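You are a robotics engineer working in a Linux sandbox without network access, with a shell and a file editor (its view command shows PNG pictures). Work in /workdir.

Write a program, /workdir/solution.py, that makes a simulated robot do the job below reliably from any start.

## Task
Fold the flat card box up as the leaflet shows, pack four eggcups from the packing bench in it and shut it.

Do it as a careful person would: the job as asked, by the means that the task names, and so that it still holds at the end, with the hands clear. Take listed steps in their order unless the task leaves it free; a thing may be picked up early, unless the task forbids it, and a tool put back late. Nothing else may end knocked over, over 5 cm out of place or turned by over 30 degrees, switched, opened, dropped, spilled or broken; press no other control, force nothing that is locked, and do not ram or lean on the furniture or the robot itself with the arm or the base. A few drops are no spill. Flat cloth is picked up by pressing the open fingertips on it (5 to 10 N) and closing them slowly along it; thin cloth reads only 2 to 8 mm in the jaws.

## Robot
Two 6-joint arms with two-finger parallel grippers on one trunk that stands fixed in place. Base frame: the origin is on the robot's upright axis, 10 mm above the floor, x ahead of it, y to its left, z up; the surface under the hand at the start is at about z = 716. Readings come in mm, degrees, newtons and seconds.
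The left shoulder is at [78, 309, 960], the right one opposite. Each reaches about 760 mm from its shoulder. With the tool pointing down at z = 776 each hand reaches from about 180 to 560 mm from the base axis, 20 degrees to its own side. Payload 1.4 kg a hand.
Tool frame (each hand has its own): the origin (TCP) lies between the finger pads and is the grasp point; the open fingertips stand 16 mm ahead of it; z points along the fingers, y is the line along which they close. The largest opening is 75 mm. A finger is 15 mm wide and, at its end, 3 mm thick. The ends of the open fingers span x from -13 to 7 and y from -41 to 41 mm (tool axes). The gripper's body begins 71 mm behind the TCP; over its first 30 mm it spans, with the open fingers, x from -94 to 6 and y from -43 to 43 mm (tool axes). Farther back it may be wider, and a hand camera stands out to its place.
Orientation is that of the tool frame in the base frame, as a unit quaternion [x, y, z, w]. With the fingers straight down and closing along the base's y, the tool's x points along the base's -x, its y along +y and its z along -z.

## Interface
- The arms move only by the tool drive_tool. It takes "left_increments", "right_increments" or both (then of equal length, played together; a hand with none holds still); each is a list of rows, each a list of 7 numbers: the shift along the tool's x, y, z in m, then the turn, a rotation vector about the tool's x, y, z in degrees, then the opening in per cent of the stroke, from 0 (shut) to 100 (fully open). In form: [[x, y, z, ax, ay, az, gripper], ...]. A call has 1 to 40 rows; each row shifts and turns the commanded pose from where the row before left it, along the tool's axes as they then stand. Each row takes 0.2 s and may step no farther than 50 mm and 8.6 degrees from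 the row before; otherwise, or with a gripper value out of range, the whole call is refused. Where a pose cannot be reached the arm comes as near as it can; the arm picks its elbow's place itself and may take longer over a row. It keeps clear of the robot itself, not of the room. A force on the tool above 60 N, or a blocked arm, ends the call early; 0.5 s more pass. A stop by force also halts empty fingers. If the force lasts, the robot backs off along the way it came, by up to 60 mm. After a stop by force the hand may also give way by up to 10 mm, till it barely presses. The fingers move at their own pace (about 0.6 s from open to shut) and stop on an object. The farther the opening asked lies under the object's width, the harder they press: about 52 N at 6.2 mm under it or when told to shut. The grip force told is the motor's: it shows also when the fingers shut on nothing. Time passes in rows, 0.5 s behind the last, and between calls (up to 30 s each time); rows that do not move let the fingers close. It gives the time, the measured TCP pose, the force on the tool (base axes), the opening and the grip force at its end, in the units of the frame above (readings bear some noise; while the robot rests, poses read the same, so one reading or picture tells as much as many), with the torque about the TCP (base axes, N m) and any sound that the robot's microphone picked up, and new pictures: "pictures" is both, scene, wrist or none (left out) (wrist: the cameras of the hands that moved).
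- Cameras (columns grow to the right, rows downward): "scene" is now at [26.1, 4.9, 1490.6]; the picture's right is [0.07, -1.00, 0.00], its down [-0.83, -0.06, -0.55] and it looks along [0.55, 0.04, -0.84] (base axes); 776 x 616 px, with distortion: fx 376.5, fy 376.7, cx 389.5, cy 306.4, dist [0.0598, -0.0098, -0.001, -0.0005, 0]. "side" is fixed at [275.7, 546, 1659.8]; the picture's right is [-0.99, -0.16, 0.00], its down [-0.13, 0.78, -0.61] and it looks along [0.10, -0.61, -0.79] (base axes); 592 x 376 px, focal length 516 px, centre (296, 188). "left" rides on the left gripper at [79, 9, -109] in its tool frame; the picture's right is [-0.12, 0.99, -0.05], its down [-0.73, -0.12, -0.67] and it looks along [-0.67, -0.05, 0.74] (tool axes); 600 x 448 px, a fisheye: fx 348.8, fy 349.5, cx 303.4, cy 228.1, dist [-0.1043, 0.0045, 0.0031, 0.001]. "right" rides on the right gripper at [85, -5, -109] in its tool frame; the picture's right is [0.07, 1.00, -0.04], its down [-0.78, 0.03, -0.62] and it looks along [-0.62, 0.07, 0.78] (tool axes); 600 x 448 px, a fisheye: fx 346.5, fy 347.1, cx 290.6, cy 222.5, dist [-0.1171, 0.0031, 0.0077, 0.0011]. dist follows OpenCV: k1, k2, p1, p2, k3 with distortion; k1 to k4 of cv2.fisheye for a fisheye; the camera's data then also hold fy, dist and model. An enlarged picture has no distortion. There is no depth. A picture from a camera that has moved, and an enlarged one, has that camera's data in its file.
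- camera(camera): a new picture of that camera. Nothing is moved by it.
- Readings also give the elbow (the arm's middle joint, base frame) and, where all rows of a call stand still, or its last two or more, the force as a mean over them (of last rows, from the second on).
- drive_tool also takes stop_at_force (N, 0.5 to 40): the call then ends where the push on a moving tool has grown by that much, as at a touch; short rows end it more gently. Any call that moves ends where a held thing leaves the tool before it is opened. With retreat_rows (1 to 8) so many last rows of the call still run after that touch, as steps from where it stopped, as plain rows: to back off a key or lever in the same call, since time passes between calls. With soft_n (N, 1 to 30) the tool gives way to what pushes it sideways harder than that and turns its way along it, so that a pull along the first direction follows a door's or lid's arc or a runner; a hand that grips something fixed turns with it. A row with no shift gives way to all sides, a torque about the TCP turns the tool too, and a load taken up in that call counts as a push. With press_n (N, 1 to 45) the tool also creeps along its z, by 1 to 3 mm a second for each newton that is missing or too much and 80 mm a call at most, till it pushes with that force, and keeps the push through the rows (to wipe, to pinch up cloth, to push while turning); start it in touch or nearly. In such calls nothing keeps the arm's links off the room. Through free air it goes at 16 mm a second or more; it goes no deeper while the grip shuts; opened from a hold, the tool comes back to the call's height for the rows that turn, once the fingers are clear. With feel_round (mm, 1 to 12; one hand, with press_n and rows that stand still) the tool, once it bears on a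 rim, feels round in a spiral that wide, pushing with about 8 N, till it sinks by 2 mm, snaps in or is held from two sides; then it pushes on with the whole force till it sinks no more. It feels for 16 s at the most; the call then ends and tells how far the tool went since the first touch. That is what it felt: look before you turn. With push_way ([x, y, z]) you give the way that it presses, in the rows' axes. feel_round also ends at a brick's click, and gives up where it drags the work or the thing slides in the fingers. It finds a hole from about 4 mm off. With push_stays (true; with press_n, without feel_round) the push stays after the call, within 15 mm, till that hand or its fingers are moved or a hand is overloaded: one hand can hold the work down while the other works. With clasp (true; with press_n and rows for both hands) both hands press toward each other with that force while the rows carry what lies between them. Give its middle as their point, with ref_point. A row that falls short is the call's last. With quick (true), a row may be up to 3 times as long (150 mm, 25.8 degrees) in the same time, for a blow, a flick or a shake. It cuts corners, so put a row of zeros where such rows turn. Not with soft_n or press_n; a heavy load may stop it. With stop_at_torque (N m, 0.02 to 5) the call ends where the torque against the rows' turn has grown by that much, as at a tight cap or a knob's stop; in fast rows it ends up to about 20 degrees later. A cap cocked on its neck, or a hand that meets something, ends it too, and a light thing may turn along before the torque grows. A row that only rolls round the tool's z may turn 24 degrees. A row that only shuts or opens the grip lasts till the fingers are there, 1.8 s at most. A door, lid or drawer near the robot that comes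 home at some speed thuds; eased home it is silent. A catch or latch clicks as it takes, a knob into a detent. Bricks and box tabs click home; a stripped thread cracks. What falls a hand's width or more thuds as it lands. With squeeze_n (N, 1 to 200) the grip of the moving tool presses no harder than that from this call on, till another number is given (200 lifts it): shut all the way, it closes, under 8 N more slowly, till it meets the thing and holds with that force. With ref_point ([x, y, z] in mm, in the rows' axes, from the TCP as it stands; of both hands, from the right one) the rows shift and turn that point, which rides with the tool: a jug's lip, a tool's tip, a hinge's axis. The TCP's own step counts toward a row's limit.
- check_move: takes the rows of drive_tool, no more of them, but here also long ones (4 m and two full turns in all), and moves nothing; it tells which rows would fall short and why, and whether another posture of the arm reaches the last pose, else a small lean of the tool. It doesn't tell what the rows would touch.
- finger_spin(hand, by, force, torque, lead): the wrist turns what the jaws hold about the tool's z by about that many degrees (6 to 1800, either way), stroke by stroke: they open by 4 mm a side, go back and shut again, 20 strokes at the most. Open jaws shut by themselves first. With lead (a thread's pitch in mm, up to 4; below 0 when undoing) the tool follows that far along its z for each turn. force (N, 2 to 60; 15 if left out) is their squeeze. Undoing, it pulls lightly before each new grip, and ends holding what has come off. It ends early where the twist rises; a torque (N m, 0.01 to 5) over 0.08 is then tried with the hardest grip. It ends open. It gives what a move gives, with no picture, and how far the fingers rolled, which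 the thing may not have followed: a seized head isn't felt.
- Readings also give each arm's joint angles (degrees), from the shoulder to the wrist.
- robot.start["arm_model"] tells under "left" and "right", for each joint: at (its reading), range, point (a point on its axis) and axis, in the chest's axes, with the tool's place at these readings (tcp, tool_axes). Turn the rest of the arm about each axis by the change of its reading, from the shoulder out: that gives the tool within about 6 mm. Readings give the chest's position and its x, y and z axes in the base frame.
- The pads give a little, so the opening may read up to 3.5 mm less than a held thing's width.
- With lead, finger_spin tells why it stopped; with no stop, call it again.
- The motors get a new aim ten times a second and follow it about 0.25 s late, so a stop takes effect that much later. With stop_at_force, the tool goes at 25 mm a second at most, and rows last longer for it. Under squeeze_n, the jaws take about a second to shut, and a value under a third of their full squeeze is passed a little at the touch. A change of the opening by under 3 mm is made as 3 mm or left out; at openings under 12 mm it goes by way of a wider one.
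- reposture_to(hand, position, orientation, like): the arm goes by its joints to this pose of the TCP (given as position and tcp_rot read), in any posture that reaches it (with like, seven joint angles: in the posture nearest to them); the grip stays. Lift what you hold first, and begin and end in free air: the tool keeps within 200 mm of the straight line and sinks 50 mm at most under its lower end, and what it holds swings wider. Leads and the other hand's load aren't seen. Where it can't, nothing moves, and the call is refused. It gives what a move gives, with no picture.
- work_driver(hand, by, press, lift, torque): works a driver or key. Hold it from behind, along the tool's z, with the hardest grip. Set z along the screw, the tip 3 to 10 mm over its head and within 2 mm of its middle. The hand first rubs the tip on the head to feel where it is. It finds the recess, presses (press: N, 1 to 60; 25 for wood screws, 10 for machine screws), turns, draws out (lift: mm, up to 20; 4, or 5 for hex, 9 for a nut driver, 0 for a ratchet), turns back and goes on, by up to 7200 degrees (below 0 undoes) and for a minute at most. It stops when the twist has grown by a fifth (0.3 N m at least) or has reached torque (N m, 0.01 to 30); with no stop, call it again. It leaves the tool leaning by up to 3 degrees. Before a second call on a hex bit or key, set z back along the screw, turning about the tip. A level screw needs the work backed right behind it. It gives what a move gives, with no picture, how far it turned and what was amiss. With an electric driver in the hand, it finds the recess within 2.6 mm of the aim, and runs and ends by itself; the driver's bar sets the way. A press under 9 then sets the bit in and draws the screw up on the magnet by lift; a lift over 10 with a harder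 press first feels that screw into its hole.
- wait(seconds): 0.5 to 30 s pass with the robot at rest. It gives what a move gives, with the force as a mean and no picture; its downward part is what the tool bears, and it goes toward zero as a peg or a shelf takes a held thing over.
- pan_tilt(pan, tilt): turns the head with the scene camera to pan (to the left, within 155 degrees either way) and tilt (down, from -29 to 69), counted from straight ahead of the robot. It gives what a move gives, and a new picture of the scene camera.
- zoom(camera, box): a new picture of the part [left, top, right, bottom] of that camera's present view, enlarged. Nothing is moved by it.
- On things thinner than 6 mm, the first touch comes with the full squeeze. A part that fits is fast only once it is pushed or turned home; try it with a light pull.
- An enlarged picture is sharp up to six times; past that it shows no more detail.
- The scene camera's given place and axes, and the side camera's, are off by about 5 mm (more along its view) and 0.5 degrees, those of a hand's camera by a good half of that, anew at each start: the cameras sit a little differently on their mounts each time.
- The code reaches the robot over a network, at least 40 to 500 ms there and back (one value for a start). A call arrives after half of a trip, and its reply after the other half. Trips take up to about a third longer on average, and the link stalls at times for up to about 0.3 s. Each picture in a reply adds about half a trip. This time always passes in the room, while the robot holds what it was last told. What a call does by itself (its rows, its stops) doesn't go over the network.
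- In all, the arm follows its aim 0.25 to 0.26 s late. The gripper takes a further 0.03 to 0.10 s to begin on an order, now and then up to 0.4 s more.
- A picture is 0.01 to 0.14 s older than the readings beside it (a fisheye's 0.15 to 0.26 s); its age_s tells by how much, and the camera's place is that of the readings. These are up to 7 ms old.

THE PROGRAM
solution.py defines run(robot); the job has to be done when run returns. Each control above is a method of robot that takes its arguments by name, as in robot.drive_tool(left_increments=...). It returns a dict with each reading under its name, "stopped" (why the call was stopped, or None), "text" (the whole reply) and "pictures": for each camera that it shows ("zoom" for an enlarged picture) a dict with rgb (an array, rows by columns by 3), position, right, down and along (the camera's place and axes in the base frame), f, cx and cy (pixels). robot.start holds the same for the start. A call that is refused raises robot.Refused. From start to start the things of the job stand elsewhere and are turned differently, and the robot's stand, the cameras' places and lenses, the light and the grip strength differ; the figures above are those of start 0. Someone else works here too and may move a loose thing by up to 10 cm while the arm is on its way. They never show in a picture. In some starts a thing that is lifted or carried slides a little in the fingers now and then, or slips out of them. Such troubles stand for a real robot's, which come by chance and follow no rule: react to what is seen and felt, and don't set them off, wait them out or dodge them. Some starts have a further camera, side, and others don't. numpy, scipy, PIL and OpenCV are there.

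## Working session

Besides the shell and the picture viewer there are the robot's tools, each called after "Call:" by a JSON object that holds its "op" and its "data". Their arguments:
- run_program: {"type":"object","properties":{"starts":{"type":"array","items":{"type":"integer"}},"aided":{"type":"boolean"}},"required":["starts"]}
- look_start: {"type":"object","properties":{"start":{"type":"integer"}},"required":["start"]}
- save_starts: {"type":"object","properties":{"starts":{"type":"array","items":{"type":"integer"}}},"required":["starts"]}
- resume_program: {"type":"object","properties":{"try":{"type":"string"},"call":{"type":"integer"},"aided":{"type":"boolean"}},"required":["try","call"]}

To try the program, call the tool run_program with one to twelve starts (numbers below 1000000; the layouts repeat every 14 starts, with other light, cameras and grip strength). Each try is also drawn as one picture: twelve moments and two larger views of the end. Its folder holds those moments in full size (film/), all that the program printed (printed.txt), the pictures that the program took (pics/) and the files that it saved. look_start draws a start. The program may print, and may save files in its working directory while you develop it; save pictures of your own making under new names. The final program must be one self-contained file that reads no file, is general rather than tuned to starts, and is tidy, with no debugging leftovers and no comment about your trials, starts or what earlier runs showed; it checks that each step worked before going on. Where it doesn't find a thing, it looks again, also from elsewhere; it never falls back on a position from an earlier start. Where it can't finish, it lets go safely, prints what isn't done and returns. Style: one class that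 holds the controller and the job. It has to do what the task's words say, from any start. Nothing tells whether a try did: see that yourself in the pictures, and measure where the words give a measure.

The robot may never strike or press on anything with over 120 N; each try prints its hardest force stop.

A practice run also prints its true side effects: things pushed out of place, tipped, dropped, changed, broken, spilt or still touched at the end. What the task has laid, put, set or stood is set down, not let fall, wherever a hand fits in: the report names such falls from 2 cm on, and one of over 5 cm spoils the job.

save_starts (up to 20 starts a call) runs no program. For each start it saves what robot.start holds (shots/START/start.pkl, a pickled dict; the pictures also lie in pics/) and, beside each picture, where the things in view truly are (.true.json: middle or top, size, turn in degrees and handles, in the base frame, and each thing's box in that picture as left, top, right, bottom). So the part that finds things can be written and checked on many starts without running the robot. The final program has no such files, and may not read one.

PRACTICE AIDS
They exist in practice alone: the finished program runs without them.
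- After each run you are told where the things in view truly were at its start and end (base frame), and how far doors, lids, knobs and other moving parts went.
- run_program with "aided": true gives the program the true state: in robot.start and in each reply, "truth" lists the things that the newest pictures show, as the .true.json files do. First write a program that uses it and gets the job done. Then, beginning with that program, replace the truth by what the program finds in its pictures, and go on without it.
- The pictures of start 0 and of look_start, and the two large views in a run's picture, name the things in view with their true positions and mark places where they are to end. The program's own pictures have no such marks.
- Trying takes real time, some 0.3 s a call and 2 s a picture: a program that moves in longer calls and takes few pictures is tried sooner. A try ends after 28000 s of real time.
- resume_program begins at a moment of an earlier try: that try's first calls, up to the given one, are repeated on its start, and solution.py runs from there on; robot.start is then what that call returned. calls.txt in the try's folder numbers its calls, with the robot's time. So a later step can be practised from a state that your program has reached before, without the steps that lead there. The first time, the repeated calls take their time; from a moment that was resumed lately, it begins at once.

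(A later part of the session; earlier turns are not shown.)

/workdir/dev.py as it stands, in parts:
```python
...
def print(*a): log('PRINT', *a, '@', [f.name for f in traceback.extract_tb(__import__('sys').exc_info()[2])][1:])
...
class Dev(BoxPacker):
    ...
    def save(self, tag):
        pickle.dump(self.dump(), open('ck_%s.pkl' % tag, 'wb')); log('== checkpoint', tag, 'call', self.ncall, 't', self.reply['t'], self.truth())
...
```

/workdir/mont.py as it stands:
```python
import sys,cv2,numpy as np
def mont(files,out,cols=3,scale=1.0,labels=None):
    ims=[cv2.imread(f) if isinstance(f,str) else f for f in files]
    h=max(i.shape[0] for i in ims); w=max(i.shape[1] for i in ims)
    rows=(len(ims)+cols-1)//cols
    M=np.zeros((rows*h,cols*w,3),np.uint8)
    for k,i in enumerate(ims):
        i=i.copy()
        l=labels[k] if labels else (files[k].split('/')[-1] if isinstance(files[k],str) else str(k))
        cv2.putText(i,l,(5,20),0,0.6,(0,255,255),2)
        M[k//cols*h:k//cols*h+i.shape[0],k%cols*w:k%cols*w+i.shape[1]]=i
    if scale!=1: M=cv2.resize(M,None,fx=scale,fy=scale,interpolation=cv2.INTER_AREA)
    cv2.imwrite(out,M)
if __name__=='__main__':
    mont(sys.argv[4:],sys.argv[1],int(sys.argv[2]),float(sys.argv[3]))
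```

View /workdir/tmp/b.png

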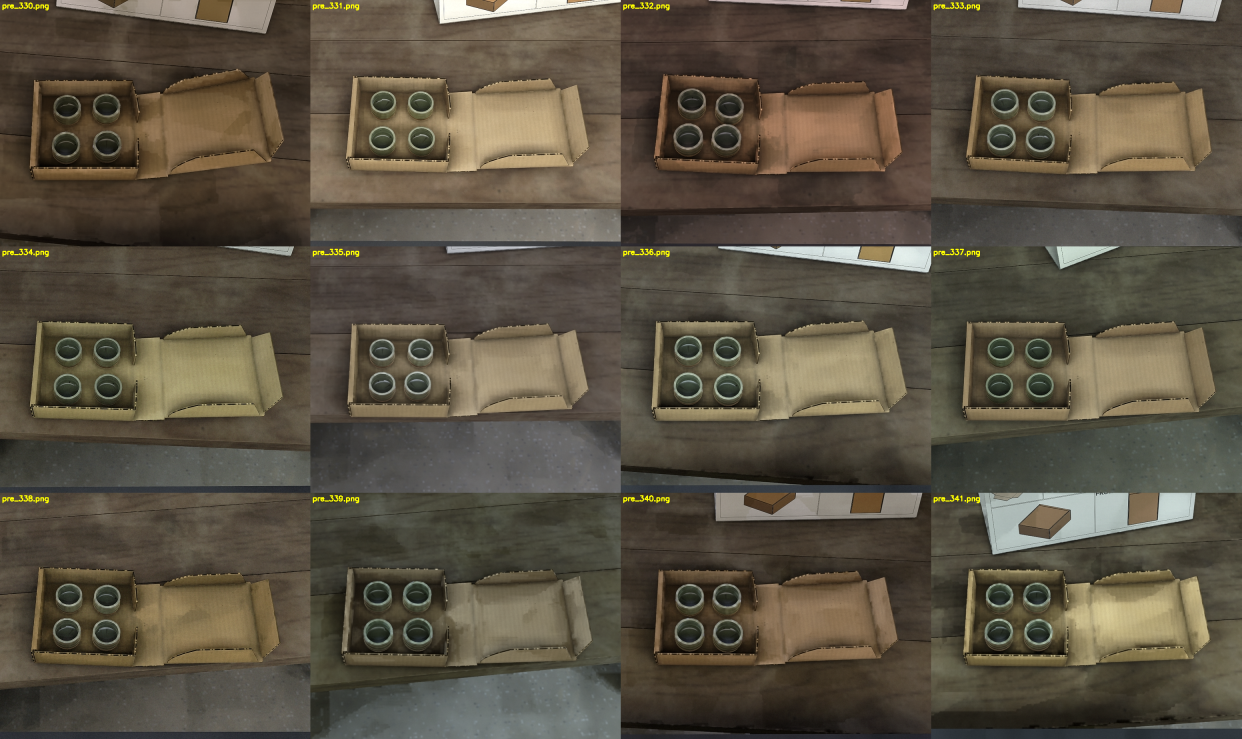

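```bash
cd /workdir && for s in "330 604 622" "340 71 90" "341 567 584" "341 607 624" "331 518 530" "333 434 446"; do set -- $s; echo "== $1"; sed -n "$2,$3p" runs/130_start$1/calls.txt | tr '\n' ';' | cut -c1-900; echo; done; for s in 330 340 341; do echo "== $s"; ls runs/130_start$s/pics | grep -v json | tr '\n' ' ' | cut -c1-3000; echo; done; cat runs/130_start341/pics/$(ls runs/130_start341/pics | grep json | tail -1)
```

```text
== 330
604 1653.2 s drive_tool;605 1654.2 s drive_tool;606 1654.5 s camera;607 1656.7 s drive_tool;608 1660.3 s drive_tool;609 1662.5 s drive_tool;610 1663.5 s reposture_to;611 1664.4 s drive_tool;612 1665.7 s drive_tool;613 1671.1 s drive_tool;614 1672.4 s pan_tilt;615 1673.0 s zoom;616 1679.4 s drive_tool;617 1680.3 s drive_tool;618 1680.6 s camera;619 1682.9 s drive_tool;620 1686.6 s drive_tool;621 1688.8 s drive_tool;622 1693.0 s drive_tool;

== 340
71 155.9 s drive_tool;72 156.8 s drive_tool;73 156.9 s camera;74 159.1 s drive_tool;75 162.4 s drive_tool;76 164.4 s drive_tool;77 165.2 s reposture_to;78 166.2 s drive_tool;79 167.4 s drive_tool;80 173.9 s drive_tool;81 175.1 s pan_tilt;82 179.1 s drive_tool;83 180.0 s drive_tool;84 180.1 s camera;85 182.3 s drive_tool;86 185.7 s drive_tool;87 187.6 s drive_tool;88 188.5 s drive_tool;89 190.4 s drive_tool;90 191.6 s drive_tool;

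== 341
567 1502.0 s drive_tool;568 1502.9 s drive_tool;569 1503.0 s camera;570 1505.2 s drive_tool;571 1508.7 s drive_tool;572 1511.0 s drive_tool;573 1511.9 s reposture_to;574 1512.7 s drive_tool;575 1513.8 s drive_tool;576 1517.5 s drive_tool;577 1518.7 s pan_tilt;578 1519.2 s zoom;579 1523.5 s drive_tool;580 1524.4 s drive_tool;581 1524.5 s camera;582 1526.7 s drive_tool;583 1530.2 s drive_tool;584 1532.0 s drive_tool;

== 341
607 1588.5 s drive_tool;608 1589.4 s drive_tool;609 1589.6 s camera;610 1591.8 s drive_tool;611 1595.2 s drive_tool;612 1598.2 s drive_tool;613 1599.1 s reposture_to;614 1600.0 s drive_tool;615 1601.2 s drive_tool;616 1604.9 s drive_tool;617 1606.1 s pan_tilt;618 1606.6 s zoom;619 1611.4 s drive_tool;620 1612.2 s drive_tool;621 1612.4 s camera;622 1614.6 s drive_tool;623 1618.0 s drive_tool;624 1620.1 s drive_tool;

== 331
518 1322.1 s zoom;519 1327.5 s drive_tool;520 1329.3 s drive_tool;521 1331.2 s drive_tool;522 1338.4 s drive_tool;523 1341.8 s drive_tool;524 1342.7 s reposture_to;525 1343.5 s reposture_to;526 1345.0 s drive_tool;527 1347.5 s drive_tool;528 1349.8 s drive_tool;529 1352.5 s drive_tool;530 1354.3 s drive_tool;

== 333
434 1167.9 s zoom;435 1173.3 s drive_tool;436 1175.3 s drive_tool;437 1177.3 s drive_tool;438 1184.7 s drive_tool;439 1188.1 s drive_tool;440 1189.1 s reposture_to;441 1190.0 s reposture_to;442 1191.6 s drive_tool;443 1194.2 s drive_tool;444 1196.2 s drive_tool;445 1199.0 s drive_tool;446 1200.9 s drive_tool;

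== 330
000_left.png 000_right.png 000_scene.png 000_side.png 006_scene.png 007_zoom.png 011_right.png 012_zoom.png 013_zoom.png 015_right.png 018_right.png 020_right.png 023_right.png 025_right.png 028_right.png 032_left.png 034_left.png 037_left.png 040_left.png 044_scene.png 045_zoom.png 046_scene.png 050_left.png 064_left.png 079_left.png 092_left.png 095_scene.png 098_left.png 114_right.png 122_right.png 131_right.png 134_zoom.png 138_right.png 149_right.png 152_zoom.png 163_zoom.png 167_right.png 168_zoom.png 169_zoom.png 171_right.png 173_right.png 175_right.png 177_right.png 180_right.png 182_right.png 184_right.png 186_right.png 188_right.png 190_right.png 196_left.png 197_zoom.png 198_zoom.png 200_left.png 203_left.png 205_left.png 207_left.png 209_left.png 211_left.png 213_left.png 216_left.png 218_left.png 220_left.png 227_left.png 233_left.png 242_left.png 245_zoom.png 249_right.png 255_right.png 264_right.png 266_zoom.png 271_right.png 277_right.png 286_right.png 288_zoom.png 292_right.png 299_right.png 308_right.png 310_zoom.png 314_right.png 320_right.png 329_right.png 331_zoom.png 332_scene.png 333_zoom.png 337_zoom.png 349_right.png 351_zoom.png 354_scene.png 355_zoom.png 359_zoom.png 370_right.png 372_zoom.png 375_scene.png 376_zoom.png 380_zoom.png 391_right.png 393_zoom.png 396_scene.png 397_zoom.png 401_zoom.png 411_right.png 413_zoom.png 424_right.png 426_zoom.png 429_scene.png 430_zoom.png 434_zoom.png 444_left.png 446_zoom.png 457_left.png 459_zoom.png 460_zoom.png 469_left.png 471_zoom.png 480_left.png 482_zoom.png 503_scene.png 504_zoom.png 508_zoom.png 518_zoom.png 521_scene.png 522_zoom.png 526_zoom.png 543_right.png 545_zoom.png 548_scene.png 549_zoom.png 553_zoom.png 570_right.png 572_zoom.png 575_scene.png 576_zoom.png 580_zoom.png 589_right.png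 591_zoom.png 594_zoom.png 595_scene.png 596_zoom.png 600_zoom.png 608_zoom.png 612_scene.png 613_zoom.png 616_left.png 626_scene.png 627_zoom.png 630_left.png 640_scene.png 641_zoom.png 644_left.png 654_scene.png 655_zoom.png 658_left.png 666_scene.png 667_zoom.png 670_left.png 680_scene.png 681_zoom.png 682_zoom.png 703_zoom.png 

== 340
000_left.png 000_right.png 000_scene.png 000_side.png 007_scene.png 008_zoom.png 012_right.png 013_zoom.png 014_zoom.png 016_right.png 019_right.png 021_right.png 024_right.png 026_right.png 029_right.png 034_left.png 037_left.png 039_left.png 042_left.png 046_scene.png 047_zoom.png 048_scene.png 052_left.png 066_left.png 080_left.png 094_left.png 104_scene.png 107_left.png 120_left.png 132_left.png 148_right.png 155_right.png 164_right.png 166_zoom.png 171_right.png 181_right.png 184_zoom.png 188_right.png 198_right.png 201_zoom.png 212_zoom.png 215_right.png 216_zoom.png 217_zoom.png 219_right.png 221_right.png 224_right.png 226_right.png 228_right.png 230_right.png 232_right.png 234_right.png 236_right.png 238_right.png 244_left.png 245_zoom.png 246_zoom.png 248_left.png 250_left.png 252_left.png 255_left.png 257_left.png 259_left.png 261_left.png 263_left.png 265_left.png 267_left.png 274_left.png 280_left.png 289_left.png 291_zoom.png 296_right.png 302_right.png 311_right.png 313_zoom.png 317_right.png 324_right.png 332_right.png 335_zoom.png 339_right.png 345_right.png 354_right.png 356_zoom.png 360_right.png 367_right.png 375_right.png 377_zoom.png 378_scene.png 379_zoom.png 382_left.png 393_left.png 407_zoom.png 418_right.png 420_zoom.png 423_scene.png 424_zoom.png 428_zoom.png 440_right.png 442_zoom.png 452_right.png 454_zoom.png 465_right.png 467_zoom.png 470_scene.png 471_zoom.png 475_zoom.png 485_left.png 487_zoom.png 498_left.png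 500_zoom.png 501_zoom.png 510_left.png 512_zoom.png 521_left.png 523_zoom.png 543_scene.png 544_zoom.png 548_zoom.png 558_zoom.png 561_scene.png 562_zoom.png 566_zoom.png 583_right.png 585_zoom.png 588_scene.png 589_zoom.png 593_zoom.png 610_right.png 612_zoom.png 615_scene.png 616_zoom.png 620_zoom.png 629_right.png 631_zoom.png 634_zoom.png 635_scene.png 636_zoom.png 639_left.png 649_scene.png 650_zoom.png 653_left.png 663_scene.png 664_zoom.png 667_left.png 677_scene.png 678_zoom.png 681_left.png 691_scene.png 692_zoom.png 693_zoom.png 712_zoom.png 

== 341
000_left.png 000_right.png 000_scene.png 000_side.png 007_scene.png 008_zoom.png 012_right.png 013_zoom.png 014_zoom.png 016_right.png 019_right.png 021_right.png 024_right.png 026_right.png 029_right.png 035_left.png 037_left.png 040_left.png 042_left.png 045_scene.png 046_zoom.png 047_scene.png 051_left.png 065_left.png 079_left.png 093_left.png 109_right.png 116_right.png 126_right.png 129_zoom.png 133_right.png 144_right.png 147_zoom.png 151_right.png 162_right.png 165_zoom.png 176_zoom.png 179_right.png 180_zoom.png 181_zoom.png 184_right.png 186_right.png 188_right.png 190_right.png 192_right.png 194_right.png 196_right.png 199_right.png 201_right.png 203_right.png 208_left.png 209_zoom.png 211_zoom.png 213_left.png 215_left.png 217_left.png 219_left.png 221_left.png 224_left.png 226_left.png 228_left.png 230_left.png 232_left.png 239_left.png 245_left.png 254_left.png 256_zoom.png 260_right.png 267_right.png 276_right.png 278_zoom.png 282_right.png 289_right.png 297_right.png 300_zoom.png 304_right.png 310_right.png 319_right.png 321_zoom.png 325_right.png 332_right.png 340_right.png 342_zoom.png 343_scene.png 344_zoom.png 348_zoom.png 359_right.png 361_zoom.png 364_scene.png 365_zoom.png 369_zoom.png 380_right.png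 382_zoom.png 385_scene.png 386_zoom.png 390_zoom.png 403_right.png 405_zoom.png 417_zoom.png 418_scene.png 419_zoom.png 423_zoom.png 433_right.png 435_zoom.png 446_right.png 448_zoom.png 451_scene.png 452_zoom.png 456_zoom.png 466_left.png 468_zoom.png 479_left.png 481_zoom.png 482_zoom.png 490_left.png 493_zoom.png 502_left.png 504_zoom.png 526_scene.png 527_zoom.png 531_zoom.png 541_zoom.png 544_scene.png 545_zoom.png 549_zoom.png 566_right.png 568_zoom.png 571_scene.png 572_zoom.png 576_zoom.png 593_right.png 595_zoom.png 598_scene.png 599_zoom.png 603_zoom.png 612_right.png 614_zoom.png 617_zoom.png 618_scene.png 619_zoom.png 622_left.png 630_scene.png 631_zoom.png 634_left.png 644_scene.png 645_zoom.png 648_left.png 658_scene.png 659_zoom.png 662_left.png 670_scene.png 671_zoom.png 674_left.png 684_scene.png 685_zoom.png 688_left.png 698_scene.png 699_zoom.png 700_zoom.png 721_zoom.png 

{"position": [19.9, 0.0, 1484.1], "right": [0.0002, -1.0, 0.0], "down": [-0.8832, -0.0002, -0.4689], "along": [0.4689, 0.0001, -0.8832], "f": 1167.9, "cx": 206.6, "cy": 268.2, "age_s": 0.035}
```

```bash
cd /workdir && rm -f tmp/sl_*; cat > tmp/slips130.py <<'E'
from PIL import Image
for i,(s,n) in enumerate([(330,'654'),(330,'666'),(340,'048'),(340,'104'),(341,'618'),(341,'630'),(341,'658'),(341,'670')]):
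    im=Image.open(f'/workdir/runs/130_start{s}/pics/{n}_scene.png')
    im.crop((110,150,470,420)).resize((720,540),Image.LANCZOS).save(f'/workdir/tmp/sl_{i}_{s}_{n}.png')
E
./py tmp/slips130.py && ./py mont.py tmp/c.png 4 0.5 tmp/sl_*; sed -n 98,116p runs/130_start335/calls.txt | tr '\n' ';'; echo; grep -n "def roll_hem" -A42 solution.py | head -5; for s in "336 436 446" "338 411 421"; do set -- $s; sed -n "$2,$3p" runs/130_start$1/calls.txt | tr '\n' ';'; echo; done
```

```text
98 221.8 s drive_tool;99 223.9 s drive_tool;100 227.8 s drive_tool;101 228.0 s camera;102 233.7 s drive_tool;103 233.9 s zoom;104 239.6 s drive_tool;105 240.7 s drive_tool;106 241.6 s drive_tool;107 241.8 s camera;108 246.8 s drive_tool;109 248.8 s drive_tool;110 254.7 s drive_tool;111 255.6 s reposture_to;112 256.9 s drive_tool;113 258.4 s drive_tool;114 260.3 s drive_tool;115 264.6 s drive_tool;116 270.2 s drive_tool;
1089:    def roll_hem(self):
1090-        """One finger backs the front wall, the other rolls the inner wall over the ears; then the jaws pinch both."""
1091-        stages = np.array([(44, 74, 60, 12), (62, 85, 54, 0), (72, 95, 38, 0), (72, 112, 24, 0), (76, 140, 8, 0)])
1092-
1093-        def jaws(stage, off=0.0):
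436 1080.4 s zoom;437 1085.6 s drive_tool;438 1087.4 s drive_tool;439 1089.2 s drive_tool;440 1096.8 s drive_tool;441 1100.0 s drive_tool;442 1100.7 s reposture_to;443 1101.5 s reposture_to;444 1103.0 s drive_tool;445 1105.4 s drive_tool;446 1107.2 s drive_tool;
411 1199.2 s zoom;412 1205.1 s drive_tool;413 1207.3 s drive_tool;414 1209.4 s drive_tool;415 1216.8 s drive_tool;416 1220.5 s drive_tool;417 1221.8 s reposture_to;418 1223.0 s reposture_to;419 1224.7 s drive_tool;420 1227.5 s drive_tool;421 1229.7 s drive_tool;
```

View /workdir/tmp/c.png

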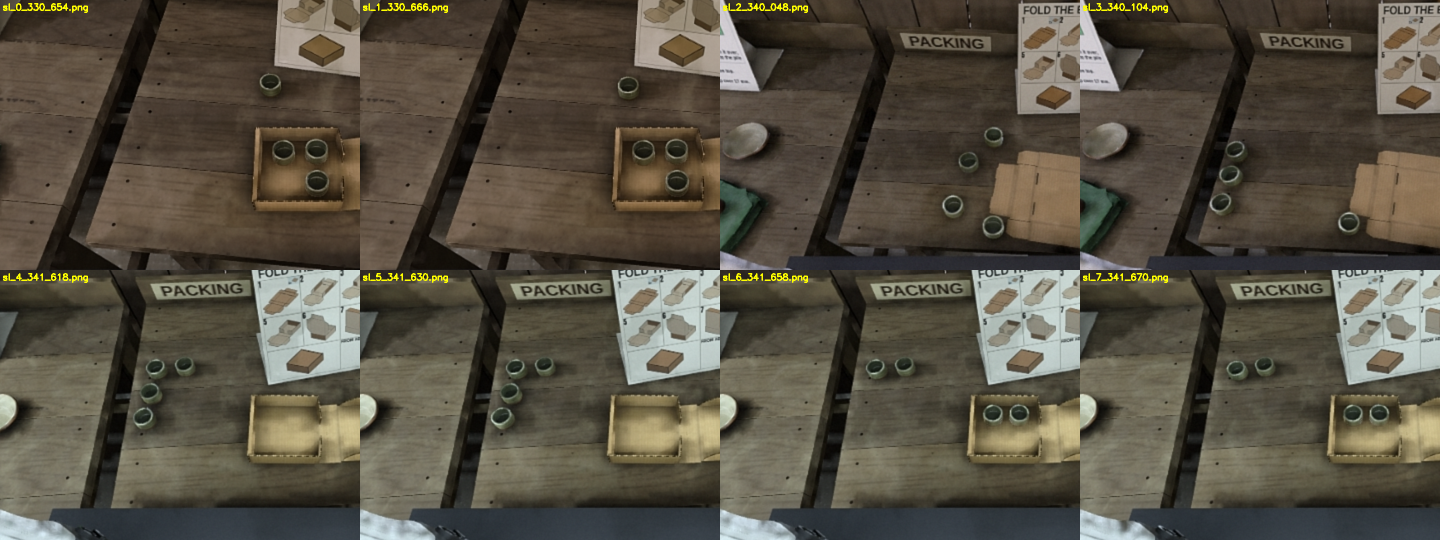

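View /workdir/runs/130_start335/film.png

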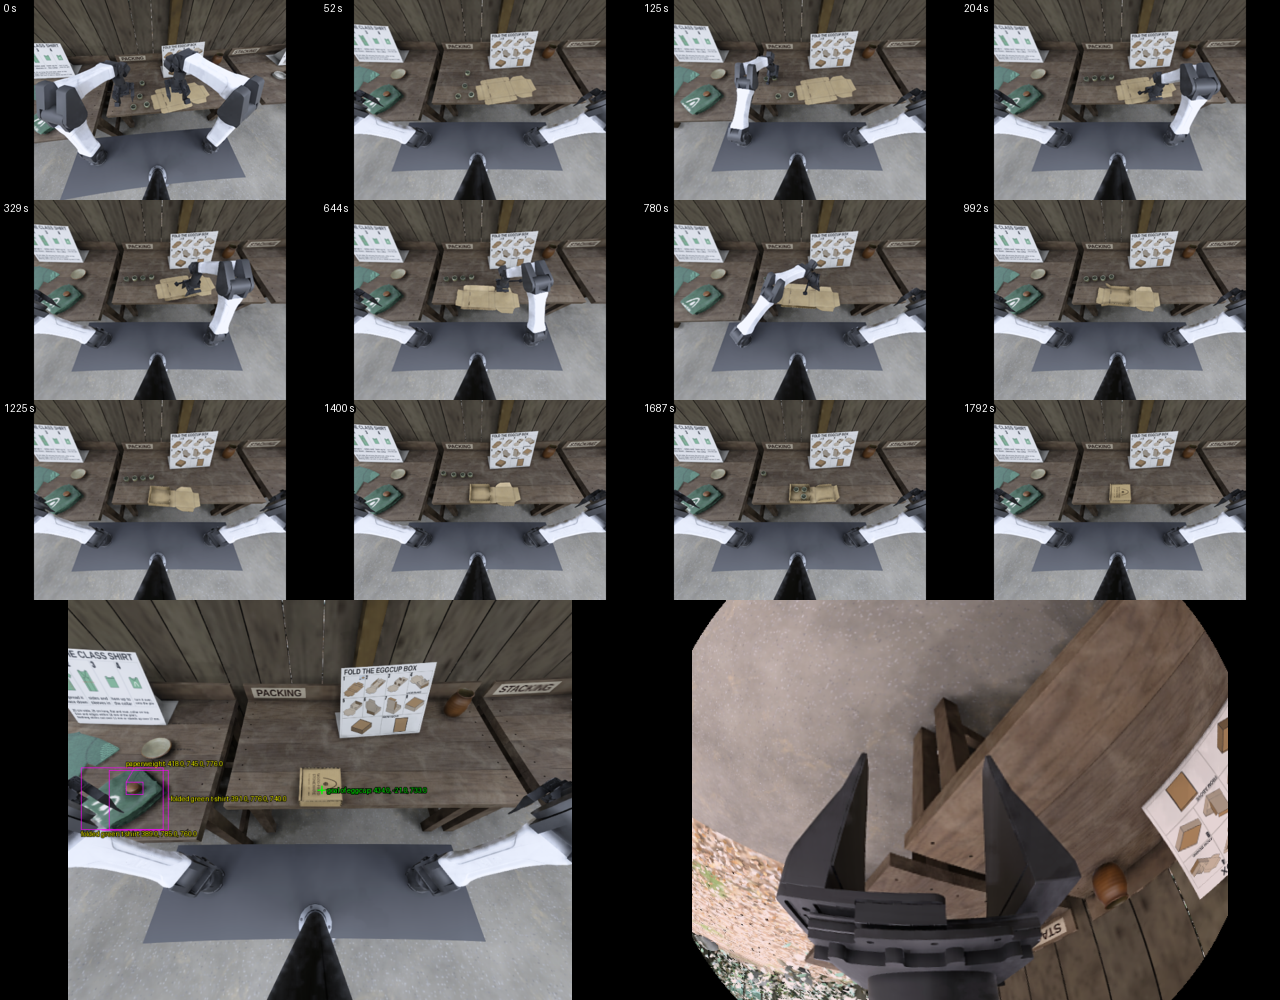

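```bash
cd /workdir && cmp solution.py tmp/final_130.py && echo "solution.py is the file that ran"; python3 -c "
import ast;t=ast.parse(open('solution.py').read())
print('classes:',[n.name for n in ast.walk(t) if isinstance(n,ast.ClassDef)])"; echo "-- file access / aids:"; grep -nE "\bopen\(|imread|imwrite|np\.load|np\.save|pickle|truth|__file__|import os" solution.py; echo "-- talk of trials:"; grep -niE "start [0-9]|\brun [0-9]|earlier|debug|TODO|tuned" solution.py; echo "-- prints:"; grep -n "print(" solution.py; tail -4 solution.py
```

```text
solution.py is the file that ran
classes: ['BoxPacker']
-- file access / aids:
-- talk of trials:
-- prints:
1501:                print(f"While folding the {name}: {trouble}")
1689:                print(f"While trying to {step.__doc__}: {trouble}")
1700:        print("Not done: " + "; ".join(step.__doc__ for step in steps) if steps else "The box is packed and shut.")


def run(robot):
    BoxPacker(robot).work()
```

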